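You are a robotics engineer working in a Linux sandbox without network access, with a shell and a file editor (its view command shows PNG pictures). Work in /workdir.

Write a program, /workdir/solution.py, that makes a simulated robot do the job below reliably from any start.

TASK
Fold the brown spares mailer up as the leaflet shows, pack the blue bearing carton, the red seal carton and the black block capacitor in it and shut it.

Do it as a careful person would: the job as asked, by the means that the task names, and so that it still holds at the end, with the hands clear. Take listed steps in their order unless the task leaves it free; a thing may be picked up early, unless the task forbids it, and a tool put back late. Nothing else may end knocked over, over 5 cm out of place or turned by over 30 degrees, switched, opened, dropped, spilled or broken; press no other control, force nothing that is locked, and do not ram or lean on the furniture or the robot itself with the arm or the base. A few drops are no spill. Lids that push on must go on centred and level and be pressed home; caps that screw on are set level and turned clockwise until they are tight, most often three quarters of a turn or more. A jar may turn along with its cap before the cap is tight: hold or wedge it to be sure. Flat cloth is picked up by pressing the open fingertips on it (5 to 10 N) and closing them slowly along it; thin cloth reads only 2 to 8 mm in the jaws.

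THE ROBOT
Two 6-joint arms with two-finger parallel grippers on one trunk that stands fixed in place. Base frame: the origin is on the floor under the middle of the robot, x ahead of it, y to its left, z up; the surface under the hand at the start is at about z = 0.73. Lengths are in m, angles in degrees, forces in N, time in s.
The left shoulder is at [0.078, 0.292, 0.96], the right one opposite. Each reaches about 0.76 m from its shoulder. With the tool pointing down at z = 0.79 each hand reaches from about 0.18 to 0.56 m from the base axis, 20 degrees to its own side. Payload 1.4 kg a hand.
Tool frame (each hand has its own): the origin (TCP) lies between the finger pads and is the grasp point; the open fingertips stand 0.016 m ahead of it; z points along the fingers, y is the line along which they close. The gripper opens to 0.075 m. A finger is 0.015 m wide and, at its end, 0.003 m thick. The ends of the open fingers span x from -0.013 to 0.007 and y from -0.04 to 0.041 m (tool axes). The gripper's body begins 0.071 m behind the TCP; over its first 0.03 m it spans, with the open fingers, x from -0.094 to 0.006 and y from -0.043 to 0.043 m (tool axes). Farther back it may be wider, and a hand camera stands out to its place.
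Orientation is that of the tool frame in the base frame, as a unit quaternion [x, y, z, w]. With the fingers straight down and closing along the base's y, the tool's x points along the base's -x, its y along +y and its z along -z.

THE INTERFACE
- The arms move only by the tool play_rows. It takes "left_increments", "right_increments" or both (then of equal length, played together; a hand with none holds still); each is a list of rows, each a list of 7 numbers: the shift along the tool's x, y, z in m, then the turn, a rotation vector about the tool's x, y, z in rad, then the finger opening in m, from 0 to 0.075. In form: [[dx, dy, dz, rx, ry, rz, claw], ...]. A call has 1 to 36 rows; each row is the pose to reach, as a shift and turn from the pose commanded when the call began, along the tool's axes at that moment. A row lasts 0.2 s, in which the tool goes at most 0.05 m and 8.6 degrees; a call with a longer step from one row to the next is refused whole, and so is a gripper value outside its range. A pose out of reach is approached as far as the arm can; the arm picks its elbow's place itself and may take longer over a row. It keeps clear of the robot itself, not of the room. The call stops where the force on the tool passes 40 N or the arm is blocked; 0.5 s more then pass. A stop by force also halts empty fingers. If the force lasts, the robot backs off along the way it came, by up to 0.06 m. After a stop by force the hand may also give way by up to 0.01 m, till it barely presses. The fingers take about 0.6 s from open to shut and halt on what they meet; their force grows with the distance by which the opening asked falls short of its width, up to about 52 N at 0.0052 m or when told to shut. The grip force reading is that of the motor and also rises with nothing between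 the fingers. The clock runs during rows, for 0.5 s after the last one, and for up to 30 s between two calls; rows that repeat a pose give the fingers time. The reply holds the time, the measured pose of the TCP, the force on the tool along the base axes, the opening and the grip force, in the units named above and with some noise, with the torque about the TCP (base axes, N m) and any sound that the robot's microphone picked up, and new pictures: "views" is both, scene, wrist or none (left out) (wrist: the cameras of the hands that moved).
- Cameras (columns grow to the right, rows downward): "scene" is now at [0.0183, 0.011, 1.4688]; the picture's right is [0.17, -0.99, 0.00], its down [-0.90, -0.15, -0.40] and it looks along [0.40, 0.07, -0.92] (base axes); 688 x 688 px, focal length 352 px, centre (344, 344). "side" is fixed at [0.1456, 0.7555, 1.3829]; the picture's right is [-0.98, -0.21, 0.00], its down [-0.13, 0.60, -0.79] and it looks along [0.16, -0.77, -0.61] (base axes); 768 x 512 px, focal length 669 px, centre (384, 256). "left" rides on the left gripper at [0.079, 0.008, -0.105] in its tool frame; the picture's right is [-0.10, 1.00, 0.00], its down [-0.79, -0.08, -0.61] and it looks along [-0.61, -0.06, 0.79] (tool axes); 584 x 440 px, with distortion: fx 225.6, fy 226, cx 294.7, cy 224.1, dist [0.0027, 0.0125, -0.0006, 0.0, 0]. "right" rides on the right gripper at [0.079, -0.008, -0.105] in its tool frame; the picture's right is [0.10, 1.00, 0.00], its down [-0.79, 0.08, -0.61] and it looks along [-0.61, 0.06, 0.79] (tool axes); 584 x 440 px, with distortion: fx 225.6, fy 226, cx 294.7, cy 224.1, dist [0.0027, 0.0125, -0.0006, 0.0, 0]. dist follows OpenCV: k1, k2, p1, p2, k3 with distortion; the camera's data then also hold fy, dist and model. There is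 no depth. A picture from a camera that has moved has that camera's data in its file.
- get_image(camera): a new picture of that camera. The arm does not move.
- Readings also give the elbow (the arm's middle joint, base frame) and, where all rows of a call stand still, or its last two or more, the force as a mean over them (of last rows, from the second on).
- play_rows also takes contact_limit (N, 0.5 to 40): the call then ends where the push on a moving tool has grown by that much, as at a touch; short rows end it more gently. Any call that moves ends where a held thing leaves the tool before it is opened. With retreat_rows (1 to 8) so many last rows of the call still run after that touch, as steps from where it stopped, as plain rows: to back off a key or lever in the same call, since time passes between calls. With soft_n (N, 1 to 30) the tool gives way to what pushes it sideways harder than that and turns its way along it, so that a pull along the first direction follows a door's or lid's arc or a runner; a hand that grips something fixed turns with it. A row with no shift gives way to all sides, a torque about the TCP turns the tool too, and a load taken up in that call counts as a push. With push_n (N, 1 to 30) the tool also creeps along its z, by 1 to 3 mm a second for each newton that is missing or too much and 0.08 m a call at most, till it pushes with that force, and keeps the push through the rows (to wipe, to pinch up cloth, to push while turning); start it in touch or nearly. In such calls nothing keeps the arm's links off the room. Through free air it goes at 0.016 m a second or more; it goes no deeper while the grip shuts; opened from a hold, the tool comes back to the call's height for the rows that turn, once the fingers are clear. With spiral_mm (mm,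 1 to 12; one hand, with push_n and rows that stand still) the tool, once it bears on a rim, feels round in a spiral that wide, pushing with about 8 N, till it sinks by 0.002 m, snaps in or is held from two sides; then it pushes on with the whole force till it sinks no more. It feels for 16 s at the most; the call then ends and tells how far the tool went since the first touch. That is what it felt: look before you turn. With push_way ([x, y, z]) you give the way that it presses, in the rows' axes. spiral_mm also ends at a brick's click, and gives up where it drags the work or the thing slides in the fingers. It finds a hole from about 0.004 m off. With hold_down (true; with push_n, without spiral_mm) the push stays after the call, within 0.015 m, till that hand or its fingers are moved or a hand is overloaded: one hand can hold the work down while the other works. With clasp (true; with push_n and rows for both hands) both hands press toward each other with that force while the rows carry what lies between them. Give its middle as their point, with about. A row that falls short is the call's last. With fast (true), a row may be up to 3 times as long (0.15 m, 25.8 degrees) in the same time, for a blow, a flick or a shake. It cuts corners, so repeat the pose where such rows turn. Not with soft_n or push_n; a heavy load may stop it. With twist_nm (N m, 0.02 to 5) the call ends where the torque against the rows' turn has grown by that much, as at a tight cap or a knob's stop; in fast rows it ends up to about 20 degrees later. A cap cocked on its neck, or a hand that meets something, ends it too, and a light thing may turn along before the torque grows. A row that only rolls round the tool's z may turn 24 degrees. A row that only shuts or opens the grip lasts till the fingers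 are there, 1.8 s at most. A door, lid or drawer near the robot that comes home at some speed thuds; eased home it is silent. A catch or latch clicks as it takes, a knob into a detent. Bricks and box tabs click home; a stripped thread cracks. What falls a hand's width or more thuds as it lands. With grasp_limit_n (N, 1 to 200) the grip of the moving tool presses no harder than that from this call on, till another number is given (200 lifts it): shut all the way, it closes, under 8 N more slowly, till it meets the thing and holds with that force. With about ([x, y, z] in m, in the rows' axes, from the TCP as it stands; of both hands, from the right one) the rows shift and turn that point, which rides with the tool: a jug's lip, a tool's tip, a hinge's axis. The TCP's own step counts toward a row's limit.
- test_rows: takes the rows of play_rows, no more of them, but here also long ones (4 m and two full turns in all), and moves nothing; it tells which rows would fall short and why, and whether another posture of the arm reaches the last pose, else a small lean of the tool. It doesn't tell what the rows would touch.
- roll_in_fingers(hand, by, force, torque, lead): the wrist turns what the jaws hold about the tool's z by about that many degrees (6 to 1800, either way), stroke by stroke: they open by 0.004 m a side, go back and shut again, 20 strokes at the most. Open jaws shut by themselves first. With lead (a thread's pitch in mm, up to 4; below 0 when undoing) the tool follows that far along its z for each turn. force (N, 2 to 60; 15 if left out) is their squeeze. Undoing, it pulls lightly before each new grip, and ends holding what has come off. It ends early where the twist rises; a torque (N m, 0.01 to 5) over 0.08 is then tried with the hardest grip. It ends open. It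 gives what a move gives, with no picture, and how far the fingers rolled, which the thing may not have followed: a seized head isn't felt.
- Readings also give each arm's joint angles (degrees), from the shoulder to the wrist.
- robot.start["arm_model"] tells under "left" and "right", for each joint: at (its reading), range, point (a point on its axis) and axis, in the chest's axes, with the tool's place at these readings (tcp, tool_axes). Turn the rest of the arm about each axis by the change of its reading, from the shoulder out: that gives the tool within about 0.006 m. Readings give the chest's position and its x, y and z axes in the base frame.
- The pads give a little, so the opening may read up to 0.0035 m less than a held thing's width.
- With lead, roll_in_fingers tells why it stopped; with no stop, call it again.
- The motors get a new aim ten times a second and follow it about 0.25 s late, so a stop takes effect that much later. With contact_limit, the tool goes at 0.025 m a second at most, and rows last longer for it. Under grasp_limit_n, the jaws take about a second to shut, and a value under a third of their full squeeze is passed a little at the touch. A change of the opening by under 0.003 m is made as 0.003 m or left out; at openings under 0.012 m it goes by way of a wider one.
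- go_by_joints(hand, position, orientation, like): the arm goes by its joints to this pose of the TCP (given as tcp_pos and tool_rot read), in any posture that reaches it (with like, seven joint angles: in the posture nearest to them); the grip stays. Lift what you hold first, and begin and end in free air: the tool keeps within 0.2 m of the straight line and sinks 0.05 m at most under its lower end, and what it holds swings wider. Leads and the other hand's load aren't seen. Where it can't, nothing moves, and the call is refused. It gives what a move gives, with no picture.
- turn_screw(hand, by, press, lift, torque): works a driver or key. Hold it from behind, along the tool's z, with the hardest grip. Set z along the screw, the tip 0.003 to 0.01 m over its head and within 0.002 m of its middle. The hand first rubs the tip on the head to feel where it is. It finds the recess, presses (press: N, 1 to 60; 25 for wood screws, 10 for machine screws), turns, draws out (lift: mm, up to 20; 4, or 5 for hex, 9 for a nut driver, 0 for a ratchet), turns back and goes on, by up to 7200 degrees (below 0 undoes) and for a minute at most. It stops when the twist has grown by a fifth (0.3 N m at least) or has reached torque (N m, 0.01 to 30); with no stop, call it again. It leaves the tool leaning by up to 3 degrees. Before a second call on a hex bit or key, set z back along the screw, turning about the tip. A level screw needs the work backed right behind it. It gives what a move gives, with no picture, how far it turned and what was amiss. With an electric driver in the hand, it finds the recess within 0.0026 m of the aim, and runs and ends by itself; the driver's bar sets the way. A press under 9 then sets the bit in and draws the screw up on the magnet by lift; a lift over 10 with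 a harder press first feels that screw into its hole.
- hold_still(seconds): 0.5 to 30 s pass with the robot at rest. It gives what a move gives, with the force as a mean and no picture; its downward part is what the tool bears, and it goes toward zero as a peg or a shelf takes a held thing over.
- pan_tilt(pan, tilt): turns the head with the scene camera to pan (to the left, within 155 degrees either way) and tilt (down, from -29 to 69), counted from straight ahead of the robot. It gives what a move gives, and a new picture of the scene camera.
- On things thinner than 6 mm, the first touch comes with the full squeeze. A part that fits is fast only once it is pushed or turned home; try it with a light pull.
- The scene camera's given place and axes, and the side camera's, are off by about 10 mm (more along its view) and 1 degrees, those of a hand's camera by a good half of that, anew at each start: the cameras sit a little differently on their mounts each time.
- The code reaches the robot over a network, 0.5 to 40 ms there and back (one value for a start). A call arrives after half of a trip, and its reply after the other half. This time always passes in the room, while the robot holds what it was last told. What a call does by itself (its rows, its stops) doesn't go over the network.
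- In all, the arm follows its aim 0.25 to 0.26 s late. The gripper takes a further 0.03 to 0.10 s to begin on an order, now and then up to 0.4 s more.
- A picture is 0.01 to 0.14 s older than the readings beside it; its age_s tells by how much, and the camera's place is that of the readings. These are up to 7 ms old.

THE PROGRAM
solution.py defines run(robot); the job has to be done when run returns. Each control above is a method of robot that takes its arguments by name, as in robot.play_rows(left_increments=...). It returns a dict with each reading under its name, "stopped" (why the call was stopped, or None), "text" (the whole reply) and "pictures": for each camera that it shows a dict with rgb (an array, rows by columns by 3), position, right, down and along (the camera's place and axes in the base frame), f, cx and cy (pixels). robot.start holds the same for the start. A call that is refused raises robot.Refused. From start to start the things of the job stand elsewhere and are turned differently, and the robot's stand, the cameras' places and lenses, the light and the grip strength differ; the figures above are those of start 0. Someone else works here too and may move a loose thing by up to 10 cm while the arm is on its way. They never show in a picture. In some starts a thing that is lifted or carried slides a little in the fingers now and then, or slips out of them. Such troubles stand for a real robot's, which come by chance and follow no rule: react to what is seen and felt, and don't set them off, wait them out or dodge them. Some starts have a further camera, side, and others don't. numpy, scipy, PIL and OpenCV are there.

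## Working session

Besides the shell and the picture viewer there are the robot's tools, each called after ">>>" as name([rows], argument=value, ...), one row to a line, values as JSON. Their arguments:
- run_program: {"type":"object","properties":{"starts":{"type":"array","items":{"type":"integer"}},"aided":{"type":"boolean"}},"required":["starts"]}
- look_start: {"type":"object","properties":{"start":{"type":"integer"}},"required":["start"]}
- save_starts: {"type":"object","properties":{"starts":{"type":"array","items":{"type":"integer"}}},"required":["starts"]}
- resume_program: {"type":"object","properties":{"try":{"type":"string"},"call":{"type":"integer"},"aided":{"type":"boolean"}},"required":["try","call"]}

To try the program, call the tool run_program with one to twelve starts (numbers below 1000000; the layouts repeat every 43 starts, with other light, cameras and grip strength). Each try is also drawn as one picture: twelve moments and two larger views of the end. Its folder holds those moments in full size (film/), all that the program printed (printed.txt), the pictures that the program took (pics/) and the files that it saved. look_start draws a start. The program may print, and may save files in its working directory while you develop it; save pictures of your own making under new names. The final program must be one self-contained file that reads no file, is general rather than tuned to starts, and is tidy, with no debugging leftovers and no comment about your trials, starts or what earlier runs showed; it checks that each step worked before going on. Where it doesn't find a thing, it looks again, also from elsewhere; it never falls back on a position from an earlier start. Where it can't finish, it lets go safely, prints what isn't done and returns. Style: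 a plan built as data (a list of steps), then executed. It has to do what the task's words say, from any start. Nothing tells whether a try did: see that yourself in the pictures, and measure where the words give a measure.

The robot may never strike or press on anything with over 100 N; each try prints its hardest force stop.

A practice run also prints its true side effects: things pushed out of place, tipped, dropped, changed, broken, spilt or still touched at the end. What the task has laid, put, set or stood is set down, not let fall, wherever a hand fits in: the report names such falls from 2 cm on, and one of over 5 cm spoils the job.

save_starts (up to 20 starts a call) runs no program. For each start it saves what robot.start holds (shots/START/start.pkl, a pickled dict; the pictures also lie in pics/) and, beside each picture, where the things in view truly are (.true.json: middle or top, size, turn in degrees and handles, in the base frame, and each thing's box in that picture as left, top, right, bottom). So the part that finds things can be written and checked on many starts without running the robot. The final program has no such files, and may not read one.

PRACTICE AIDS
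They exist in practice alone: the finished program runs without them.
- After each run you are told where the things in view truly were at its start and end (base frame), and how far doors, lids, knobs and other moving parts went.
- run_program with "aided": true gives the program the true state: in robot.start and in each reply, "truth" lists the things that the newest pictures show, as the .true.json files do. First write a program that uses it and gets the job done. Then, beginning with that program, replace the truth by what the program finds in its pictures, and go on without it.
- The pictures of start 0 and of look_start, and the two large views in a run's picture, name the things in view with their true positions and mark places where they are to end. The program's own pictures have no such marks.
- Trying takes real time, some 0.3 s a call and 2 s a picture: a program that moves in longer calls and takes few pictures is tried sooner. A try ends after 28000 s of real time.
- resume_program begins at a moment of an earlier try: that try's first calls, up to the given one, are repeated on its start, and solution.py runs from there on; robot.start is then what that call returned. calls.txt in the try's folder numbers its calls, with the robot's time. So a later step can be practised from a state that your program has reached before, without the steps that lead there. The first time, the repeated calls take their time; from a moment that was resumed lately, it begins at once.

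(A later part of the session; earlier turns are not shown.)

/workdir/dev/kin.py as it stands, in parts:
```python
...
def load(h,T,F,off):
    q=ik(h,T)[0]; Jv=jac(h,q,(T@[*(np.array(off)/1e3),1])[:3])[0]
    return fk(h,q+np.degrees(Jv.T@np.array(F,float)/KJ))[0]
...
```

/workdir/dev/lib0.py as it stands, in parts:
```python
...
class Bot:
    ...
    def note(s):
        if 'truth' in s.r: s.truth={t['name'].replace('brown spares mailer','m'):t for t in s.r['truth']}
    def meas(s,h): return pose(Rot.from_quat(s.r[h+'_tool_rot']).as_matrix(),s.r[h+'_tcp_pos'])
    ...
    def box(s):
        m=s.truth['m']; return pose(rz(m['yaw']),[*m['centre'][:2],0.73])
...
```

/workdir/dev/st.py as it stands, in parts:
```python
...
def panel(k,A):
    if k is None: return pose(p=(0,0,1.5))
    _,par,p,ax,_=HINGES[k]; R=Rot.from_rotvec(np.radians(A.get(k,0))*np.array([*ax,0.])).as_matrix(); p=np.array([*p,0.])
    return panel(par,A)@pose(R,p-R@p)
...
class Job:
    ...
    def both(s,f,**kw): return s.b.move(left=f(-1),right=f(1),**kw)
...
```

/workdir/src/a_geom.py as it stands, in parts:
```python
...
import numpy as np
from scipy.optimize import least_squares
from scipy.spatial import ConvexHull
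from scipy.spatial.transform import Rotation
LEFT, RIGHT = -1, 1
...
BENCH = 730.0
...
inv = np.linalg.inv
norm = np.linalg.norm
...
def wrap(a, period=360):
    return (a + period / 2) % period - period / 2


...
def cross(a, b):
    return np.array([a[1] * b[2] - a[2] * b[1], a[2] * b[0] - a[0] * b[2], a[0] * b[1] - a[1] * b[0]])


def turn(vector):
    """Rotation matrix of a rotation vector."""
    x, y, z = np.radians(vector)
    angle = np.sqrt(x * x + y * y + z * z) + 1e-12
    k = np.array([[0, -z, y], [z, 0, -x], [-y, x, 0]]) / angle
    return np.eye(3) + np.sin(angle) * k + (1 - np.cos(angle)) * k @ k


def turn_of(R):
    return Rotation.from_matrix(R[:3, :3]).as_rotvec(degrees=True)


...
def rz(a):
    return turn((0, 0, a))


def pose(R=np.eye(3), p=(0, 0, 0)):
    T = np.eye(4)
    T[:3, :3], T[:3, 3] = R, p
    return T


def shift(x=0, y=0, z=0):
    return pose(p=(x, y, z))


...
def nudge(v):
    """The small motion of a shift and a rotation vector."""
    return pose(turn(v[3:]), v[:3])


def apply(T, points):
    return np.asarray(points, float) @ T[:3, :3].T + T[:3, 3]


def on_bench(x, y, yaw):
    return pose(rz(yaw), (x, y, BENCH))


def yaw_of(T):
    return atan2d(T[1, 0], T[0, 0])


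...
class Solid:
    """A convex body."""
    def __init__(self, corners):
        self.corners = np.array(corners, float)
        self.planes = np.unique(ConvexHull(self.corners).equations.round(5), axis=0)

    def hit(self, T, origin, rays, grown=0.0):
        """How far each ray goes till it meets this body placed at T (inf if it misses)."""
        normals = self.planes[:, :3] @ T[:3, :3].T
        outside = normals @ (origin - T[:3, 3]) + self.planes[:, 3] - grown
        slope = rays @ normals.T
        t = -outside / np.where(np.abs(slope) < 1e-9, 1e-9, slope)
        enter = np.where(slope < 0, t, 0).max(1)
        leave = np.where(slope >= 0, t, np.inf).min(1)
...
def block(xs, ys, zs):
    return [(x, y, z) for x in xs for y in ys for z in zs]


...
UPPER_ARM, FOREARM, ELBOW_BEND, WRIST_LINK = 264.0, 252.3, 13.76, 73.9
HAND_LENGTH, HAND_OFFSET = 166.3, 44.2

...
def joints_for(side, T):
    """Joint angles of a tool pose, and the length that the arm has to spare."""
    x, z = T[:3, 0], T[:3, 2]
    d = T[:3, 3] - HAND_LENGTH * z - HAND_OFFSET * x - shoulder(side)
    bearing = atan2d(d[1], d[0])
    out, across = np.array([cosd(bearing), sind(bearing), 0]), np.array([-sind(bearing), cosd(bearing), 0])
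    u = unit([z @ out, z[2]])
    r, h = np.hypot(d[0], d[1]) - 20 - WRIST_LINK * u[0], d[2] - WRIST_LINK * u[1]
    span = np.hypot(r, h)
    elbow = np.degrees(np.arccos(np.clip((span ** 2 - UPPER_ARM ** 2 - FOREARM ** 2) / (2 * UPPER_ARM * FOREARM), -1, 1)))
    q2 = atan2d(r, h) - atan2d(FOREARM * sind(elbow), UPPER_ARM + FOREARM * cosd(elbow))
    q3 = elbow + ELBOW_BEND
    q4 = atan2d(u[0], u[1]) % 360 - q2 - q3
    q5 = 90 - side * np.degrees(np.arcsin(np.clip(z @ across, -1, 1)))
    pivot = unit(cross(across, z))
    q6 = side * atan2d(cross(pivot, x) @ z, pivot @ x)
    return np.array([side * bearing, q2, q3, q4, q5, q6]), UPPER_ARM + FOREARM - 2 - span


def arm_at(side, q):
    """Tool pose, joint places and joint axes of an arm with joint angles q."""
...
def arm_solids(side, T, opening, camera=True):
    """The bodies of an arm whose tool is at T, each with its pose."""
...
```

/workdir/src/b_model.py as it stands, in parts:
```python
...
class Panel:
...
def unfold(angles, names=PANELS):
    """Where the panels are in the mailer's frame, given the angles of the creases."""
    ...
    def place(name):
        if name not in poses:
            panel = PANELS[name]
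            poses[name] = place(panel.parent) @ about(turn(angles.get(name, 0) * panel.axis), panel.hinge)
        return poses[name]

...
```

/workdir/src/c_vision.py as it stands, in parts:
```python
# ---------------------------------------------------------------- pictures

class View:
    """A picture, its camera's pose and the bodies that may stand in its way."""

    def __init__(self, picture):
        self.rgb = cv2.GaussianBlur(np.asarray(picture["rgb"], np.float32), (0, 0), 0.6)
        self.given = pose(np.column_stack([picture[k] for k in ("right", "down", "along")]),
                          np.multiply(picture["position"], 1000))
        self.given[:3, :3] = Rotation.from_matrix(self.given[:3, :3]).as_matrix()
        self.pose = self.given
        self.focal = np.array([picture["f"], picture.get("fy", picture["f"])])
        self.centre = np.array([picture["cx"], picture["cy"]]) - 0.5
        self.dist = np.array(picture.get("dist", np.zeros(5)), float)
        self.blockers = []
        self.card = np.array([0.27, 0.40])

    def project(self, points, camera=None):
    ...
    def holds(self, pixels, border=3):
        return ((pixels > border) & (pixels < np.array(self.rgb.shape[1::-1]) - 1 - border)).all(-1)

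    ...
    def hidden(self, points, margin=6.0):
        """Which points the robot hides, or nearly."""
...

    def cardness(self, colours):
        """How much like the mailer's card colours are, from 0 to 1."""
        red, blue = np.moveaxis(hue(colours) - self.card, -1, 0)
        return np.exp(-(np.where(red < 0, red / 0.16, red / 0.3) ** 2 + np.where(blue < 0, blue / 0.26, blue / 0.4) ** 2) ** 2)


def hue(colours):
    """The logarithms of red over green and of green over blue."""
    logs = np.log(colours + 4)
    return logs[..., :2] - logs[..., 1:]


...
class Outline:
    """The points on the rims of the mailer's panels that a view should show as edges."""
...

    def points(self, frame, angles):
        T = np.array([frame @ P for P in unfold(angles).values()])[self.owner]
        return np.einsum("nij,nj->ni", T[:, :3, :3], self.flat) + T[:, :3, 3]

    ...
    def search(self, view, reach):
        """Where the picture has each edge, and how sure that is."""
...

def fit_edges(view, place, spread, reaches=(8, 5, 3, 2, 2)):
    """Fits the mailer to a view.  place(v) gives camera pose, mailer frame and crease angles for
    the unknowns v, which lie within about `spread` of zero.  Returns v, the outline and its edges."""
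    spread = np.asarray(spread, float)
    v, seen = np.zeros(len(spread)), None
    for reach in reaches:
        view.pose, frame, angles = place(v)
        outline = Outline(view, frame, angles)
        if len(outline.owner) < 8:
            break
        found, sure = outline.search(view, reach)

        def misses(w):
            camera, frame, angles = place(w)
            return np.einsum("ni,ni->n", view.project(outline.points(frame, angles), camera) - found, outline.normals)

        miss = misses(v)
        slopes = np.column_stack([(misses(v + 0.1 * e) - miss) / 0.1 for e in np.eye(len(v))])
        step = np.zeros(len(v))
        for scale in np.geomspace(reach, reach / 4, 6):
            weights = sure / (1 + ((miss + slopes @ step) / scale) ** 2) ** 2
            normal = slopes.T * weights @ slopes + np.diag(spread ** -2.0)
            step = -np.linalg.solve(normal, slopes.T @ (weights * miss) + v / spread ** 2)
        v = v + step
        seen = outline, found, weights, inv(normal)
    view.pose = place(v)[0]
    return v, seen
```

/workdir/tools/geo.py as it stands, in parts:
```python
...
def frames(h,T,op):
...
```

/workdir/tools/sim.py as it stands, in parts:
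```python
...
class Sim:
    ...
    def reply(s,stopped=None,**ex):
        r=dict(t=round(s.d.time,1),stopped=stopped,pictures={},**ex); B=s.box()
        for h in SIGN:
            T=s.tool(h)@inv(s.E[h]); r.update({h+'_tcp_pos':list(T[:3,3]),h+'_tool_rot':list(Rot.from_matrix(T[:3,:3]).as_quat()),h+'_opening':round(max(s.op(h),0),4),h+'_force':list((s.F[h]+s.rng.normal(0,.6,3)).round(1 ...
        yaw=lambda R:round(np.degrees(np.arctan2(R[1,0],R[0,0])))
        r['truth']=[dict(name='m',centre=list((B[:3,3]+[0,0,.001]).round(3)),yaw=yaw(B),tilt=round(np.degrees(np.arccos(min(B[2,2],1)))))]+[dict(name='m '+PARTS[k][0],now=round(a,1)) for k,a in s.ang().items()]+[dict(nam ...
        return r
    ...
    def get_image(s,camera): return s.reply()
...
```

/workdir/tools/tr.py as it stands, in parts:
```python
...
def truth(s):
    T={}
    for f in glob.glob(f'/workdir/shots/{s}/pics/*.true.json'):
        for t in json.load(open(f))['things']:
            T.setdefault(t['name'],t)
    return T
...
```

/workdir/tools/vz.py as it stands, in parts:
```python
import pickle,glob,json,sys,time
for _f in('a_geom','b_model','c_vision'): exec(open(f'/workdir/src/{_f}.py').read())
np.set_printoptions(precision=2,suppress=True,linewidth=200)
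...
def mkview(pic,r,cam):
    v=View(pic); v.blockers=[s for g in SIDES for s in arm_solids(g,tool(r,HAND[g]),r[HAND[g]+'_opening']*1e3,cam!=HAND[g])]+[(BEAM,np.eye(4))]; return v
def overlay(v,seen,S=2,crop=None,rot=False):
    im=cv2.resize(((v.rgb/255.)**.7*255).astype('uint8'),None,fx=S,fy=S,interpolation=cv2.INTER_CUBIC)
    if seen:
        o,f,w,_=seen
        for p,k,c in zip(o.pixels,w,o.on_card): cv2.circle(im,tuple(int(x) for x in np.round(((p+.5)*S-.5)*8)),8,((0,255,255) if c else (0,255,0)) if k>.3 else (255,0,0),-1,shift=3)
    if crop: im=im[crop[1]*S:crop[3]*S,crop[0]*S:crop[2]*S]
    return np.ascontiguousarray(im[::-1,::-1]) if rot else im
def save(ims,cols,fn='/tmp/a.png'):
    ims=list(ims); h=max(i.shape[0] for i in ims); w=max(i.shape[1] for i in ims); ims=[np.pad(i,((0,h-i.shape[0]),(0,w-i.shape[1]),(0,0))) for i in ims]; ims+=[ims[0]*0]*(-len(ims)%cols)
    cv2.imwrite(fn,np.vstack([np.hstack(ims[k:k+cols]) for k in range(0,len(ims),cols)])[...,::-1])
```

```bash
cd /workdir && python3 - <<'E'
import re
s=open('src/a_geom.py').read()
s=s.replace("from scipy.optimize import least_squares\n","")
s=s.replace('''def apply(T, points):''','''def nudge_of(T):
    return np.r_[T[:3, 3], turn_of(T)]


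def between(A, B, part):
    """The pose that lies that part of the way from A to B."""
    return pose(A[:3, :3] @ turn(part * turn_of(inv(A) @ B)), A[:3, 3] + part * (B - A)[:3, 3])


def apply(T, points):''')
s=s.replace('''        self.planes = np.unique(ConvexHull(self.corners).equations.round(5), axis=0)
''','''        self.planes = np.unique(ConvexHull(self.corners).equations.round(5), axis=0)
        pairs = self.corners[:, None] * 2 / 3 + self.corners / 3
        self.points = pairs.reshape(-1, 3)[np.unique((pairs / 14).round().reshape(-1, 3), axis=0, return_index=True)[1]]
        self.points = np.vstack([self.corners, self.points])

    def gap(self, T, points):
        """About how near the points come to this body placed at T."""
        return (apply(inv(T), points) @ self.planes[:, :3].T + self.planes[:, 3]).max(1).min()
''')
s=s.replace('''    span = np.hypot(r, h)
    elbow = np.degrees(np.arccos(np.clip((span ** 2 - UPPER_ARM ** 2 - FOREARM ** 2) / (2 * UPPER_ARM * FOREARM), -1, 1)))
''','''    span = np.clip(np.hypot(r, h), 100, FULL_SPAN)
    elbow = np.degrees(np.arccos((span ** 2 - UPPER_ARM ** 2 - FOREARM ** 2) / (2 * UPPER_ARM * FOREARM)))
''')
s=s.replace("UPPER_ARM + FOREARM - 2 - span","FULL_SPAN - np.hypot(r, h)")
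s=s.replace("HAND_LENGTH, HAND_OFFSET = 166.3, 44.2","HAND_LENGTH, HAND_OFFSET, FULL_SPAN = 166.3, 44.2, 514.0")
open('src/a_geom.py','w').write(s)

s=open('src/c_vision.py').read()
s=s.replace('''        self.card = np.array([0.27, 0.40])
''','''        self.card = CARD_HUE
''').replace('''class View:''','''CARD_HUE = np.array([0.17, 0.33])


class View:''',1)
s=s.replace('''    def cardness(self, colours):''','''    def plan(self, grid):
        """The colours at a grid of points, and which of the points are in sight."""
        pixels = self.project(grid.reshape(-1, 3)).reshape(*grid.shape[:2], 2)
        coarse = grid[1::3, 1::3]
        covered = self.hidden(coarse.reshape(-1, 3)).reshape(coarse.shape[:2])
        covered = cv2.resize(covered.astype(np.float32), grid.shape[1::-1]) > 0.1
        ahead = (grid - self.pose[:3, 3]) @ self.pose[:3, 2] > 20
        return self.colours(pixels), self.holds(pixels) & ahead & ~covered

    def cardness(self, colours):''')
s=s[:s.index('def fit_edges')]+'''def gauss_newton(misses, v, weigh):
    """One robust least-squares step; weigh(miss, round) gives the weight of each miss."""
    miss = misses(v)
    slopes = np.column_stack([(misses(v + 0.05 * e) - miss) / 0.05 for e in np.eye(len(v))])
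    step = np.zeros(len(v))
    for part in np.linspace(0, 1, 6):
        weights = weigh(miss + slopes @ step, part)
        normal = slopes.T * weights @ slopes
        step = -np.linalg.solve(normal, slopes.T @ (weights * miss))
    return v + step, weights, inv(normal)


class EdgeFit:
    """Fits the mailer to the edges in some views.  place(v) gives the mailer's frame and crease
    angles for the unknowns v, which lie within about `spread` of zero."""

    def __init__(self, views, place, spread, reaches):
        self.v, count = np.zeros(len(spread)), len(spread)
        for reach in reaches:
            self.outlines = [Outline(view, *place(self.v)) for view in views]
            seen = [(view, outline, *outline.search(view, reach))
                    for view, outline in zip(views, self.outlines) if len(outline.owner)]
            sure = np.concatenate([[]] + [s[3] for s in seen])

            def misses(v):
                frame, angles = place(v)
                poses = np.array([frame @ P for P in unfold(angles).values()])
                return np.concatenate([v / spread] + [((view.project(outline.points(poses)) - found) * outline.normals).sum(1)
                                                      for view, outline, found, _ in seen])

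            def weigh(miss, part):
                return np.r_[np.ones(count), sure / (1 + (miss[count:] * 4 ** part / reach) ** 2) ** 2]

            self.v, weights, self.covariance = gauss_newton(misses, self.v, weigh)
        self.weights, self.owner = weights[count:], np.concatenate([o.owner for o in self.outlines])
        self.support = self.weights.sum()
        self.share = self.support / max(len(self.weights), 1)
        self.frame, self.angles = place(self.v)
'''
s=s.replace('''    def points(self, frame, angles):
        T = np.array([frame @ P for P in unfold(angles).values()])[self.owner]
''','''    def points(self, poses):
        T = poses[self.owner]
''')
open('src/c_vision.py','w').write(s)
E
cat > src/d_find.py <<'E'
# ---------------------------------------------------------------- finding things on the bench

class Plan:
    """A level grid over the bench: rows go along x, columns along y."""

    def __init__(self, xs, ys, step, height=0.0):
        self.step, self.origin = step, np.array([xs[0], ys[0]])
        x, y = np.meshgrid(np.arange(*xs, step), np.arange(*ys, step), indexing="ij")
        self.grid, self.shape = np.stack([x, y, np.full(x.shape, BENCH + height)], -1), x.shape

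    def cells(self, points):
        return (np.asarray(points)[..., :2] - self.origin) / self.step

    def mask(self, polygons, grown=0):
        mask = np.zeros(self.shape, np.uint8)
        for polygon in polygons:
            cv2.fillConvexPoly(mask, np.round(self.cells(polygon)[:, ::-1] * 16).astype(np.int32), 1, shift=4)
        return self.distance(mask) <= grown

    def distance(self, mask):
        return cv2.distanceTransform((mask == 0).astype(np.uint8), cv2.DIST_L2, 5) * self.step

    def read(self, image, points):
        cells = np.clip(np.round(self.cells(points)).astype(int), 0, np.array(self.shape) - 1)
        return image[cells[..., 0], cells[..., 1]]

    def match(self, like, shown, polygons, ring):
        """How much more alike the inside of a shape is than a ring round it, at every place."""
        half = (np.abs(np.vstack(polygons)[:, :2]).max() + ring) // self.step + 1
        stamp = Plan(*[(-half * self.step, (half + 0.5) * self.step)] * 2, self.step)
        inside = stamp.mask(polygons)

        def mean(kernel):
            kernel = (kernel / kernel.sum()).astype(np.float32)
            total, weight = (cv2.filter2D(image.astype(np.float32), -1, kernel, borderType=cv2.BORDER_CONSTANT)
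                             for image in (like * shown, shown))
            return total / np.maximum(weight, 0.6)

        return mean(inside) - mean(stamp.mask(polygons, ring) & ~inside)

    def best(self, like, shown, shape_at, yaws, ring, allowed=True):
        """The score and pose of the best match of a shape that may be turned by any of the yaws."""
        found = []
        for yaw in yaws:
            scores = np.where(allowed, self.match(like, shown, shape_at(yaw), ring), -1)
            x, y, _ = self.grid.reshape(-1, 3)[scores.argmax()]
            found.append((scores.max(), on_bench(x, y, yaw)))
        return max(found, key=lambda pair: pair[0])


def whole_bench(step, height=0.0):
    return Plan((80, 860), (-620, 640), step, height)


def footprint(frame):
    return [apply(frame, np.pad(panel.outline, ((0, 0), (0, 1)))) for panel in PANELS.values()]


def find_blank(view):
    """Where the flat blank lies, or None."""
    plan = whole_bench(5, CARD)
    colours, shown = plan.plan if False else view.plan(plan.grid)
    like = view.cardness(colours)
    _, frame = plan.best(like, shown, lambda yaw: footprint(pose(rz(yaw))), range(-180, 180, 5), 25)
    inside = plan.mask(footprint(frame)) & shown
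    if inside.sum() < 500:
        return None
    view.card = np.median(hue(colours[inside]), axis=0)
    fit = EdgeFit([view], lambda v: (frame @ nudge((*v[:2], 0, 0, 0, v[2])), {}), (15, 15, 5), (8, 5, 3, 3))
    return fit.frame if fit.share > 0.3 else None


def rise(values, low, high):
    return np.clip((values - low) / (high - low), 0, 1)


def bench_hue(colours):
    """The hue of the green bench top among some colours."""
    hues = hue(colours)
    green = (hues[:, 0] < -0.08) & (hues[:, 1] > -0.1)
    return np.median(hues[green] if green.any() else hues, axis=0)


class Part:
    """One of the things to pack: its size (held across the first), and its place in the box."""

    def __init__(self, name, side, size, slot, lean, likeness):
        self.name, self.side, self.size, self.slot, self.lean, self.likeness = name, side, size, slot, lean, likeness
        self.solid = Solid(block((-size[0] / 2, size[0] / 2), (-size[1] / 2, size[1] / 2), (0, size[2])))
        self.period = 90 if size[0] == size[1] else 180

    def shadow(self, frame, eye):
        """The outline in the plane of its top that the part has for a camera."""
        corners, top = apply(frame, self.solid.corners), frame[2, 3] + self.size[2]
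        flat = (eye + (corners - eye) * ((top - eye[2]) / (corners[:, 2:] - eye[2])))[:, :2]
        return flat[ConvexHull(flat).vertices]

    def match(self, view, plan, around, yaws, allowed=True):
        colours, shown = view.plan(plan.grid)
        if shown.mean() < 0.1:
            return 0, around
        like = self.likeness(*np.moveaxis(hue(colours) - view.bench, -1, 0))
        return plan.best(like, shown, lambda yaw: [self.shadow(around @ pose(rz(yaw)), view.pose[:3, 3]) - around[:2, 3]],
                         yaws, 9, allowed)

    def find_near(self, view, frame, radius, step):
        """The score and pose of the part within a radius of where it is thought to be."""
        x, y = frame[:2, 3]
        half = radius + 55
        plan = Plan((x - half, x + half), (y - half, y + half), step, frame[2, 3] - BENCH + self.size[2])
        near = norm(plan.grid[..., :2] - (x, y), axis=-1) <= radius
        return self.match(view, plan, shift(*frame[:3, 3]), np.arange(0, self.period, 3 * step), near)

    def find(self, view, allowed):
        """The score and pose of the part anywhere that allowed(plan) leaves."""
        plan = whole_bench(4, self.size[2] / 2)
        top = shift(*view.pose[:2, 3], BENCH)
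        _, frame = self.match(view, plan, top, range(0, self.period, 30), allowed(plan))
        return self.find_near(view, frame, 14, 2)


BLUE = Part("blue bearing carton", LEFT, (44, 44, 17), -44, 7,
            lambda red, blue: rise(-blue, 0.15, 0.35))
RED = Part("red seal carton", LEFT, (38, 38, 20), 6, 0,
           lambda red, blue: rise(red - 1.5 * np.maximum(blue, 0), 0.3, 0.55))
BLACK = Part("black block capacitor", RIGHT, (32, 48, 19), 50, -7,
             lambda red, blue: rise(red - blue, 0.12, 0.28) * rise(-blue, -0.08, 0.02) * rise(-red, -0.6, -0.45))
PARTS = (BLUE, RED, BLACK)
E
sed -i 's/plan.plan if False else //' src/d_find.py
python3 - <<'E'
s=open('/workdir/tools/vz.py').read()
s=s.replace("for _f in('a_geom','b_model','c_vision')","for _f in('a_geom','b_model','c_vision','d_find')")
s=s.replace('''def overlay(v,seen,S=2,crop=None,rot=False):''','''def overlay(v,fit,S=2,crop=None,rot=False,k=0):''').replace('''    if seen:
        o,f,w,_=seen
''','''    if fit:
        o=fit.outlines[k]; w=fit.weights[sum(len(x.owner) for x in fit.outlines[:k]):]
''')
open('/workdir/tools/vz.py','w').write(s)
E
cat > /tmp/t10.py <<'E'
exec(open('/workdir/tools/vz.py').read())
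sys.path.insert(0,'tools'); from tr import truth
ims=[]
for s in range(43):
    r=pickle.load(open(f'shots/{s}/start.pkl','rb')); T=truth(s); m=T['brown spares mailer']; v=mkview(r['pictures']['scene'],r,'scene'); t=time.time(); F=find_blank(v); t=time.time()-t
    c,sh=v.plan(Plan((250,600),(-300,400),8).grid); v.bench=bench_hue(c[sh])
    o=[s,None if F is None else np.r_[F[:2,3]-np.multiply(m['centre'][:2],1e3),wrap(yaw_of(F)-m['yaw'])].round(),v.card.round(2),v.bench.round(2)]
    for p in PARTS:
        c=np.multiply(T[p.name]['centre'],1e3); hid=v.hidden(c[None],12)[0] or not v.holds(v.project(c[None]),12)[0]
        sc,G=p.find(v,lambda plan:(plan.grid[...,0]<740)&(abs(plan.grid[...,1])<520)); e=norm(G[:2,3]-c[:2])
        o.append(f"| {'H' if hid else ' '}{sc:.2f} {e:3.0f} {wrap(yaw_of(G)-T[p.name]['yaw']-90,p.period):3.0f}")
        if not hid: u=v.project(c[None])[0].round().astype(int); ims.append(cv2.resize(np.clip(v.rgb[max(0,u[1]-22):u[1]+22,max(0,u[0]-22):u[0]+22]*1.4,0,255).astype('uint8'),(88,88),interpolation=cv2.INTER_CUBIC)); cv2.putText(ims[-1],str(s),(2,10),0,.4,(255,255,255))
    print(*o)
print(t); save(ims,14)
E
python3 /tmp/t10.py
```

```text
0 [-0. 12. -1.] [0.27 0.32] [-0.12  0.16] |  0.87  10   2 | H0.00 529  -5 |  0.79   8  -1
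1 [-11.  -6.   0.] [0.2  0.34] [-0.17  0.17] |  0.92  15  -0 |  0.92  17  -2 |  0.69   9 -11
2 [-0.  6.  0.] [0.2  0.22] [-0.16  0.05] |  0.83   8   3 |  0.90   8   5 |  0.78   5  -0
3 None [0.32 0.39] [-0.09  0.25] | H0.35 656  16 | H0.01 389  45 |  0.77  27   6
4 [ -6.  -1. 180.] [0.27 0.37] [-0.12  0.19] | H0.21 660  19 | H0.09   9  22 | H0.26  23  89
5 [-19.  -7.  -0.] [0.2  0.31] [-0.19  0.13] |  0.88  19  -0 |  0.91  19   1 |  0.71  26   5
6 None [0.23 0.3 ] [-0.14  0.13] | H0.78  22  -1 | H0.01  29  34 |  0.90 651  52
7 None [0.31 0.4 ] [-0.1   0.19] |  0.88  13   3 | H0.01 360  25 | H0.69 646 -40
8 [ -2. -16.  -0.] [0.21 0.31] [-0.18  0.12] | H0.06 767  39 |  0.85  19  11 | H0.48 548  37
9 [-23.  27.   0.] [0.25 0.28] [-0.12  0.13] |  0.80  36  -3 |  0.84  36  -7 | H0.69 536 -53
10 [15. -2.  1.] [0.23 0.34] [-0.14  0.16] |  0.87  15   2 |  0.84  15   7 | H0.69 546 -35
11 [ 1. -4.  1.] [0.26 0.41] [-0.11  0.23] |  0.84   6   3 | H0.01  43  -5 | H0.81   8  -7
12 [11.  6. -1.] [0.25 0.33] [-0.13  0.17] |  0.94  14  -0 | H0.01 518 -11 | H0.82 533 -79
13 [-8.  4. -1.] [0.2  0.32] [-0.2   0.15] | H0.41  10  12 |  0.87  10  -4 | H0.42 415  55
14 [ -6. -10.  -0.] [0.26 0.38] [-0.13  0.21] |  0.90  14   5 | H0.20  28  30 |  0.75  14   9
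15 [19.  1.  0.] [0.24 0.32] [-0.14  0.14] | H0.15 569 -31 | H0.29  23   9 | H0.33 335 -26
16 [1. 4. 1.] [0.17 0.29] [-0.21  0.1 ] | H0.00 234 -42 | H0.38  24 -10 | H0.57 224 -35
17 [-4. -9.  1.] [0.29 0.4 ] [-0.11  0.22] |  0.84  10  -1 |  0.81   9  10 |  0.73  27  15
18 [-7. -7.  2.] [0.25 0.38] [-0.12  0.19] | H0.28 763  12 | H0.00 403   9 | H0.13 290  50
19 [ 4. 28.  1.] [0.24 0.33] [-0.13  0.16] |  0.88  27  -1 |  0.88  29  -8 |  0.60  31  -6
20 [-12.   2.  -1.] [0.19 0.3 ] [-0.18  0.12] |  0.87   9  -7 |  0.91  11  -3 | H0.62  10   9
21 [16.  4.  0.] [0.23 0.36] [-0.17  0.17] | H0.05 347 -37 | H0.01 262  19 |  0.60  17   5
22 [-3.  3.  0.] [0.24 0.34] [-0.14  0.17] |  0.87   5   5 | H0.83   8  23 | H0.67 673 -75
23 [-2.  3.  0.] [0.27 0.33] [-0.09  0.18] | H0.34 590  38 | H0.00 180  45 |  0.68   1 -15
24 [ 7. -1.  1.] [0.24 0.37] [-0.13  0.19] |  0.90   6  17 | H0.00 894 -33 |  0.94 674  48
25 [-16. -14.  -1.] [0.21 0.38] [-0.17  0.2 ] | H0.24 686  44 |  0.91  22  -3 | H0.53 845  34
26 [-6. -3. -0.] [0.22 0.36] [-0.16  0.19] | H0.92   1  -4 | H0.00 358 -32 |  0.69  11  -2
27 None [0.19 0.31] [-0.17  0.15] |  0.92  30  -0 | H0.24  49  12 | H0.69 389  37
28 [-25.  -3.   0.] [0.17 0.37] [-0.11  0.24] |  0.88  27  -1 |  0.69  28   2 | H0.73  20  10
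29 [ -9. -10.  -0.] [0.18 0.33] [-0.18  0.15] |  0.87  10  -0 |  0.72   9   4 | H0.56 623  19
30 [ -2. -10.  -1.] [0.19 0.32] [-0.16  0.13] | H0.12 796  40 | H0.00 379 -14 | H0.43 425 -41
31 [ 6. 18.  0.] [0.28 0.3 ] [-0.12  0.14] |  0.85  21  -3 |  0.92  22  -1 |  0.79 400 -57
32 [ 11. -15.  -0.] [0.26 0.35] [-0.12  0.17] | H0.31 594  -8 | H0.03 214  34 | H0.75 832 -83
33 [1. 8. 0.] [0.24 0.31] [-0.14  0.13] | H0.03  46 -15 |  0.89  13  -1 |  0.69   7  -4
34 [16. -7.  0.] [0.27 0.31] [-0.11  0.13] | H0.04 524   7 |  0.89  17  -3 |  0.74  21  -0
35 [-9. -3. -0.] [0.24 0.4 ] [-0.13  0.23] |  0.81  12  -7 |  0.85  11  -7 | H0.72 562 -83
36 [-5. -7.  0.] [0.22 0.35] [-0.15  0.17] | H0.25  23 -41 | H0.00 263  19 | H0.33 434  87
37 [19. 15.  1.] [0.22 0.32] [-0.14  0.15] | H0.57  13 -29 | H0.72  16 -30 |  0.66 565 -39
38 [ 5.  2. -1.] [0.22 0.27] [-0.14  0.11] | H0.28 550 -34 | H0.01  24  -4 | H0.38 126  67
39 [  1. -16.  -0.] [0.17 0.34] [-0.21  0.14] |  0.91  19  -2 |  0.92  17  -4 | H0.77 576 -77
40 [17.  9. -0.] [0.18 0.34] [-0.17  0.14] |  0.88  19  -1 |  0.87  17   1 | H0.68 627 -67
41 None [0.22 0.28] [-0.15  0.11] | H0.15 649  22 |  0.93   5   1 | H0.30 299   5
42 None [0.19 0.23] [0.18 0.25] |  0.77  15  -0 |  0.89  21  -1 | H0.67 653   8
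0.9251911640167236
```

View /tmp/a.png

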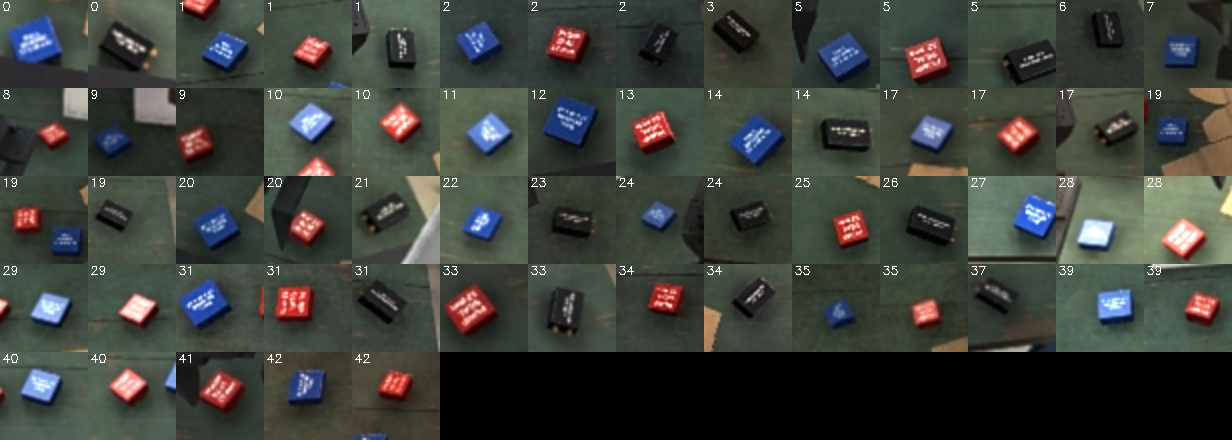

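```bash
cd /workdir && python3 - <<'E'
s=open('src/c_vision.py').read()
s=s.replace('''CARD_HUE = np.array([0.17, 0.33])


''','').replace("        self.card = CARD_HUE\n","        self.bench = self.card = np.zeros(2)\n")
s=s.replace('''def hue(colours):''','''    def benchness(self, colours):
        """How much like the bench top colours are, from 0 to 1."""
        red, blue = np.moveaxis(hue(colours) - self.bench, -1, 0)
        return rise(-red, -0.2, -0.08) * rise(blue, -0.16, -0.06)


def rise(values, low, high):
    return np.clip((values - low) / (high - low), 0, 1)


def hue(colours):''').replace('''** 2) ** 2)


    def benchness''','''** 2) ** 2)

    def benchness''')
open('src/c_vision.py','w').write(s)
E
cat > src/d_find.py <<'E'
# ---------------------------------------------------------------- finding things on the bench

class Plan:
    """A level grid over the bench: rows go along x, columns along y."""

    def __init__(self, xs, ys, step, height=0.0):
        self.step, self.origin = step, np.array([xs[0], ys[0]])
        self.x, self.y = np.meshgrid(np.arange(*xs, step), np.arange(*ys, step), indexing="ij")
        self.grid, self.shape = np.stack([self.x, self.y, np.full(self.x.shape, BENCH + height)], -1), self.x.shape

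    def cells(self, points):
        return (np.asarray(points)[..., :2] - self.origin) / self.step

    def mask(self, polygons, grown=0):
        mask = np.zeros(self.shape, np.uint8)
        for polygon in polygons:
            cv2.fillConvexPoly(mask, np.round(self.cells(polygon)[:, ::-1] * 16).astype(np.int32), 1, shift=4)
        return self.distance(mask) <= grown

    def distance(self, mask):
        return np.minimum(cv2.distanceTransform((mask == 0).astype(np.uint8), cv2.DIST_L2, 5), 1e4) * self.step

    def read(self, image, points):
        cells = np.clip(np.round(self.cells(points)).astype(int), 0, np.array(self.shape) - 1)
        return image[cells[..., 0], cells[..., 1]]

    def match(self, thing, ground, shown, polygons, ring):
        """How much the inside of a shape looks like the thing and a ring round it like the ground."""
        half = (np.abs(np.vstack(polygons)[:, :2]).max() + ring) // self.step + 1
        stamp = Plan(*[(-half * self.step, (half + 0.5) * self.step)] * 2, self.step)
        inside = stamp.mask(polygons)

        def mean(like, kernel):
            kernel = (kernel / kernel.sum()).astype(np.float32)
            total, weight = (cv2.filter2D(image.astype(np.float32), -1, kernel, borderType=cv2.BORDER_CONSTANT)
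                             for image in (like * shown, shown))
            return total / np.maximum(weight, 0.75)

        return mean(thing, inside) + mean(ground, stamp.mask(polygons, ring) & ~inside) - 1

    def best(self, thing, ground, shown, shape_at, yaws, ring, allowed=True):
        """The score and pose of the best match of a shape that may be turned by any of the yaws."""
        found = []
        for yaw in yaws:
            scores = np.where(allowed, self.match(thing, ground, shown, shape_at(yaw), ring), -1)
            found.append((scores.max(), on_bench(self.x.flat[scores.argmax()], self.y.flat[scores.argmax()], yaw)))
        return max(found, key=lambda pair: pair[0])


def whole_bench(step, height=0.0):
    return Plan((40, 860), (-620, 640), step, height)


def footprint(frame):
    return [apply(frame, np.pad(panel.outline, ((0, 0), (0, 1)))) for panel in PANELS.values()]


def guess_hues(view):
    """The hues of bench and card in a view of the flat blank: the bench is the greener of the two."""
    colours, shown = view.plan(Plan((330, 600), (-320, 450), 6).grid)
    hues = hue(colours[shown] if shown.sum() > 50 else colours.reshape(-1, 3))
    bench = np.median(hues[hues[:, 0] <= np.percentile(hues[:, 0], 35)], axis=0)
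    bench = np.median(hues[np.abs(hues[:, 0] - bench[0]) < 0.12], axis=0)
    return bench, bench + (0.35, 0.16)


def find_blank(view):
    """Where the flat blank lies, or None."""
    plan = whole_bench(5, CARD)
    colours, shown = view.plan(plan.grid)
    like = view.cardness(colours)
    _, frame = plan.best(like, 1 - like, shown, lambda yaw: footprint(pose(rz(yaw))), range(-180, 180, 5), 25)
    camera, fit = sight_blank(view, frame)
    if fit.share < 0.4 or fit.support < 30:
        return None
    return on_bench(*fit.frame[:2, 3], yaw_of(fit.frame))


def sight_blank(view, frame, search=0):
    """The camera pose from which a flat blank at `frame` would look as it does in the view."""
    camera, outline = view.pose, Outline(view, frame, {})
    if search and len(outline.owner):
        moves = np.mgrid[-search:search + 1:4, -search:search + 1:4].reshape(2, -1).T
        inside, outside = (view.cardness(view.colours(outline.pixels + way * outline.normals + moves[:, None])) for way in (-6, 6))
        right, down = np.degrees(moves[(inside - outside).mean(1).argmax()] / view.focal) * 0.8
        camera = camera @ nudge((0, 0, 0, down, -right, 0))
    fit = EdgeFit([view], lambda v: (view.pose @ inv(camera @ nudge(v)) @ frame, {}), (12, 12, 12, 3, 3, 3),
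                  (20, 16, 12, 8, 5, 4, 3) if search else (8, 5, 4, 3, 3))
    return camera @ nudge(fit.v), fit


class Part:
    """One of the things to pack: its size (it is held across the first), and its place in the box."""

    def __init__(self, name, side, size, slot, lean, likeness):
        self.name, self.side, self.size, self.slot, self.lean, self.likeness = name, side, size, slot, lean, likeness
        self.solid = Solid(block((-size[0] / 2, size[0] / 2), (-size[1] / 2, size[1] / 2), (0, size[2])))
        self.period = 90 if size[0] == size[1] else 180

    def shadow(self, frame, eye):
        """The outline in the plane of its top that the part has for a camera."""
        corners, top = apply(frame, self.solid.corners), frame[2, 3] + self.size[2]
        flat = (eye + (corners - eye) * ((top - eye[2]) / (corners[:, 2:] - eye[2])))[:, :2]
        return flat[ConvexHull(flat).vertices]

    def match(self, view, plan, around, yaws, allowed):
        colours, shown = view.plan(plan.grid)
        like = self.likeness(*np.moveaxis(hue(colours) - view.bench, -1, 0))
        ground = np.maximum(view.benchness(colours), 0.7 * view.cardness(colours))
        return plan.best(like, ground, shown, lambda yaw: [self.shadow(around @ pose(rz(yaw)), view.pose[:3, 3]) - around[:2, 3]],
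                         yaws, 9, allowed)

    def find_near(self, view, frame, radius, step):
        """The score and pose of the part within a radius of where it is thought to be."""
        x, y = frame[:2, 3]
        half = radius + 60
        plan = Plan((x - half, x + half), (y - half, y + half), step, self.size[2])
        near = np.hypot(plan.x - x, plan.y - y) <= radius
        return self.match(view, plan, on_bench(x, y, 0), np.arange(0, self.period, 2.5 * step), near)

    def find(self, view):
        """The score and pose of the part anywhere within the arms' reach."""
        plan = whole_bench(4, self.size[2] / 2)
        within = np.hypot(plan.x - 60, np.abs(plan.y) - 300) < 720
        _, frame = self.match(view, plan, on_bench(*view.pose[:2, 3], 0), range(0, self.period, 30), within)
        return self.find_near(view, frame, 14, 2)


BLUE = Part("blue bearing carton", LEFT, (44, 44, 17), -44, 7,
            lambda red, blue: rise(-blue, 0.15, 0.35))
RED = Part("red seal carton", LEFT, (38, 38, 20), 6, 0,
           lambda red, blue: rise(red - 1.5 * np.maximum(blue, 0), 0.3, 0.55))
BLACK = Part("black block capacitor", RIGHT, (32, 48, 19), 50, -7,
             lambda red, blue: rise(red - blue, 0.12, 0.28) * rise(-blue, -0.08, 0.02) * rise(-red, -0.6, -0.45))
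PARTS = (BLUE, RED, BLACK)
E
cat > src/e_arms.py <<'E'
# ---------------------------------------------------------------- the robot

SCENE = 0
CAMERAS = {SCENE: "scene", **HAND}
SAG = np.array([0, 0.07, 0.04, 0.4, 0, 0])


class Failed(Exception):
    """A step did not come out as it should."""


def sag(side, q):
    """How far the joints give under the arm's weight beyond what their motors read."""
    T, places, ways = arm_at(side, q)
    centres = np.array([places[1:3].mean(0), places[2:4].mean(0), places[3], places[4], apply(T, (-35, 0, -100))])
    masses = np.array([1.5, 1.2, 0.5, 0.5, 1.0]) * (np.array([1, 2, 2, 3, 5]) >= np.arange(6)[:, None])
    levers = masses @ centres - masses.sum(1, keepdims=True) * places
    return SAG * -9.8e-3 * np.cross(ways, levers)[:, 2]


class Calibration:
    """Learns from pictures of the flat blank how the joints and the cameras really sit."""

    def __init__(self):
        self.joints = {side: np.zeros(6) for side in SIDES}
        self.mounts = {camera: np.zeros(6) for camera in CAMERAS}
        self.frames, self.sightings = [], []

    def true_tool(self, side, reading):
        q = joints_for(side, reading)[0]
        return arm_at(side, q + self.joints[side] + sag(side, q))[0]

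    def tool_to_ask(self, side, T):
        q = joints_for(side, T)[0]
        return arm_at(side, np.clip(q - self.joints[side] - sag(side, q), JOINT_LOW, JOINT_HIGH))[0]

    def camera(self, camera, given, reading):
        if camera != SCENE:
            given = self.true_tool(camera, reading) @ inv(reading) @ given
        return given @ nudge(self.mounts[camera])

    def add(self, view, seen_from, covariance):
        """Notes from where a camera sees the blank, as it lies at the last of the frames."""
        noise = covariance + np.diag([0.4] * 3 + [0.15] * 3) ** 2
        self.sightings.append((view.camera, view.given, view.reading, len(self.frames) - 1,
                               inv(self.frames[-1]) @ seen_from, inv(np.linalg.cholesky(noise))))

    def solve(self):
        """Fits joints, mounts and frames to all sightings; returns how well these agree."""
        start = [frame.copy() for frame in self.frames]
        spread = np.array([3] * 12 + [12, 12, 12, 1.5, 1.5, 1.5] + [8, 8, 8, 1, 1, 1] * 2 + [100] * 3 * len(start))

        def misses(v):
            self.joints = dict(zip(SIDES, v[:12].reshape(2, 6)))
            self.mounts = dict(zip((SCENE, *SIDES), v[12:30].reshape(3, 6)))
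            self.frames = [frame @ nudge((x, y, 0, 0, 0, yaw)) for frame, (x, y, yaw) in zip(start, v[30:].reshape(-1, 3))]
            return np.concatenate([v / spread] + [scale @ nudge_of(inv(self.camera(*taken)) @ self.frames[number] @ seen)
                                                  for *taken, number, seen, scale in self.sightings])

        def weigh(miss, part):
            sizes = (miss[len(spread):].reshape(-1, 6) ** 2).mean(1)
            return np.r_[np.ones(len(spread)), np.repeat(1 / (1 + part * sizes / 4), 6)]

        v = np.r_[[*self.joints.values(), *(self.mounts[c] for c in (SCENE, *SIDES))]].ravel()
        v = np.r_[v, np.zeros(3 * len(start))]
        for _ in range(3):
            v = gauss_newton(misses, v, weigh)[0]
        return np.sqrt((misses(v)[len(spread):].reshape(-1, 6) ** 2).mean(1))


class Arms:
    """Moves and reads the robot in corrected poses.  A waypoint is a pose and an opening;
    either may be None to keep it."""

    def __init__(self, robot):
        self.robot, self.reply = robot, robot.start
        self.calibration, self.hues = Calibration(), {}
        self.asked = {side: self.reading(side) for side in SIDES}
        self.claw = {side: min(self.opening(side), 75) for side in SIDES}
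        self.clicks = 0

    def call(self, name, **arguments):
        try:
            self.reply = getattr(self.robot, name)(**arguments)
        except self.robot.Refused as refusal:
            raise Failed(f"the robot refused a move ({refusal})")
        self.clicks += "click" in str(self.reply.get("heard", ""))

    def reading(self, side):
        return pose(Rotation.from_quat(self.reply[HAND[side] + "_tool_rot"]).as_matrix(),
                    np.multiply(self.reply[HAND[side] + "_tcp_pos"], 1000))

    def tool(self, side):
        return self.calibration.true_tool(side, self.reading(side))

    def aim(self, side):
        return self.calibration.true_tool(side, self.asked[side])

    def opening(self, side):
        return self.reply[HAND[side] + "_opening"] * 1000

    def force(self, side):
        return np.array(self.reply[HAND[side] + "_force"])

    def rows(self, paths, speed, spin):
        """The waypoints of the hands cut into rows that keep in step."""
        last = {side: (self.aim(side), self.claw[side]) for side in paths}
        rows = {side: [] for side in paths}
        for i in range(max(map(len, paths.values()))):
            ends = {side: [old if new is None else new for old, new in zip(last[side], path[min(i, len(path) - 1)])]
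                    for side, path in paths.items()}
            legs = [nudge_of(inv(last[side][0]) @ ends[side][0]) for side in paths]
            count = int(np.ceil(max(max(norm(leg[:3]) / speed, norm(leg[3:]) / spin, 0.1) for leg in legs) / 0.2))
            for side in paths:
                (A, a), (B, b) = last[side], ends[side]
                rows[side] += [(self.calibration.tool_to_ask(side, between(A, B, k / count)), a + (b - a) * k / count)
                               for k in range(1, count + 1)]
            last = ends
        return rows

    def move(self, paths, speed=150, spin=35, dwell=0, may_stop=False, **options):
        """Plays the waypoints of one hand or both.  Returns whether they were played to the end."""
        rows = {side: steps + steps[-1:] * dwell for side, steps in self.rows(paths, speed, spin).items()}
        for first in range(0, len(rows[min(rows)]), 36):
            increments = {}
            for side, steps in rows.items():
                back = inv(self.asked[side])
                increments[HAND[side] + "_increments"] = [
                    [*map(float, nudge_of(back @ T) * np.repeat([1e-3, np.pi / 180], 3)), float(np.clip(claw, 0, 75)) / 1000]
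                    for T, claw in steps[first:first + 36]]
            self.call("play_rows", **increments, **options)
            for side, steps in rows.items():
                self.asked[side], self.claw[side] = steps[first:first + 36][-1]
                if self.reply["stopped"] or self.astray(side):
                    self.asked[side] = self.reading(side)
            if self.reply["stopped"]:
                if not may_stop:
                    raise Failed(self.reply["stopped"])
                return False
        return True

    def astray(self, side):
        """Whether the last rows of a hand fell short of what was asked."""
        miss = nudge_of(inv(self.asked[side]) @ self.reading(side))
        return any(key.startswith(HAND[side]) and "out of reach" in key for key in self.reply) and norm(miss) > 4

    def view(self, camera):
        view = View(self.robot.get_image(camera=CAMERAS[camera])["pictures"][CAMERAS[camera]])
        view.camera, view.reading = camera, None if camera == SCENE else self.reading(camera)
        view.pose = self.calibration.camera(camera, view.given, view.reading)
        view.blockers = [(BEAM, np.eye(4))] + [body for side in SIDES for body in
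                                               arm_solids(side, self.tool(side), self.opening(side), side != camera)]
        if camera not in self.hues:
            self.hues[camera] = guess_hues(view)
        view.bench, view.card = self.hues[camera]
        return view
E
grep -n "get_image" runs/060_start29/calls.txt | head -3; python3 - <<'E'
import pickle
log=pickle.load(open('/workdir/runs/060_start29/log.pkl','rb'))[0]
C=pickle.load(open('/workdir/runs/060_start29/cal.pkl','rb'))
print({k:(v if k!='rgb' else v.shape) for k,v in C[1][1].items()})
print({k:(v if k!='rgb' else v.shape) for k,v in C[0][1].items()})
E
```

```text
19:19 42.0 s get_image
37:37 83.3 s get_image
39:39 86.0 s get_image
{'position': array([0.2649, 0.0981, 0.9813]), 'right': array([ 0.1018,  0.9948, -0.0028]), 'down': array([ 0.7884, -0.079 ,  0.6101]), 'along': array([ 0.6066, -0.0643, -0.7924]), 'f': 225.6, 'cx': 294.7, 'cy': 224.1, 'fy': 226.0, 'dist': array([ 0.0027,  0.0125, -0.0006,  0.    ,  0.    ]), 'model': 'radial', 'age_s': 0.121, 'rgb': (440, 584, 3)}
{'position': array([ 0.0309, -0.    ,  1.4791]), 'right': array([-5.e-04, -1.e+00,  0.e+00]), 'down': array([-8.479e-01,  4.000e-04, -5.301e-01]), 'along': array([ 5.301e-01, -3.000e-04, -8.479e-01]), 'f': 295.7, 'cx': 344.0, 'cy': 344.0, 'age_s': 0.103, 'rgb': (688, 688, 3)}
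```

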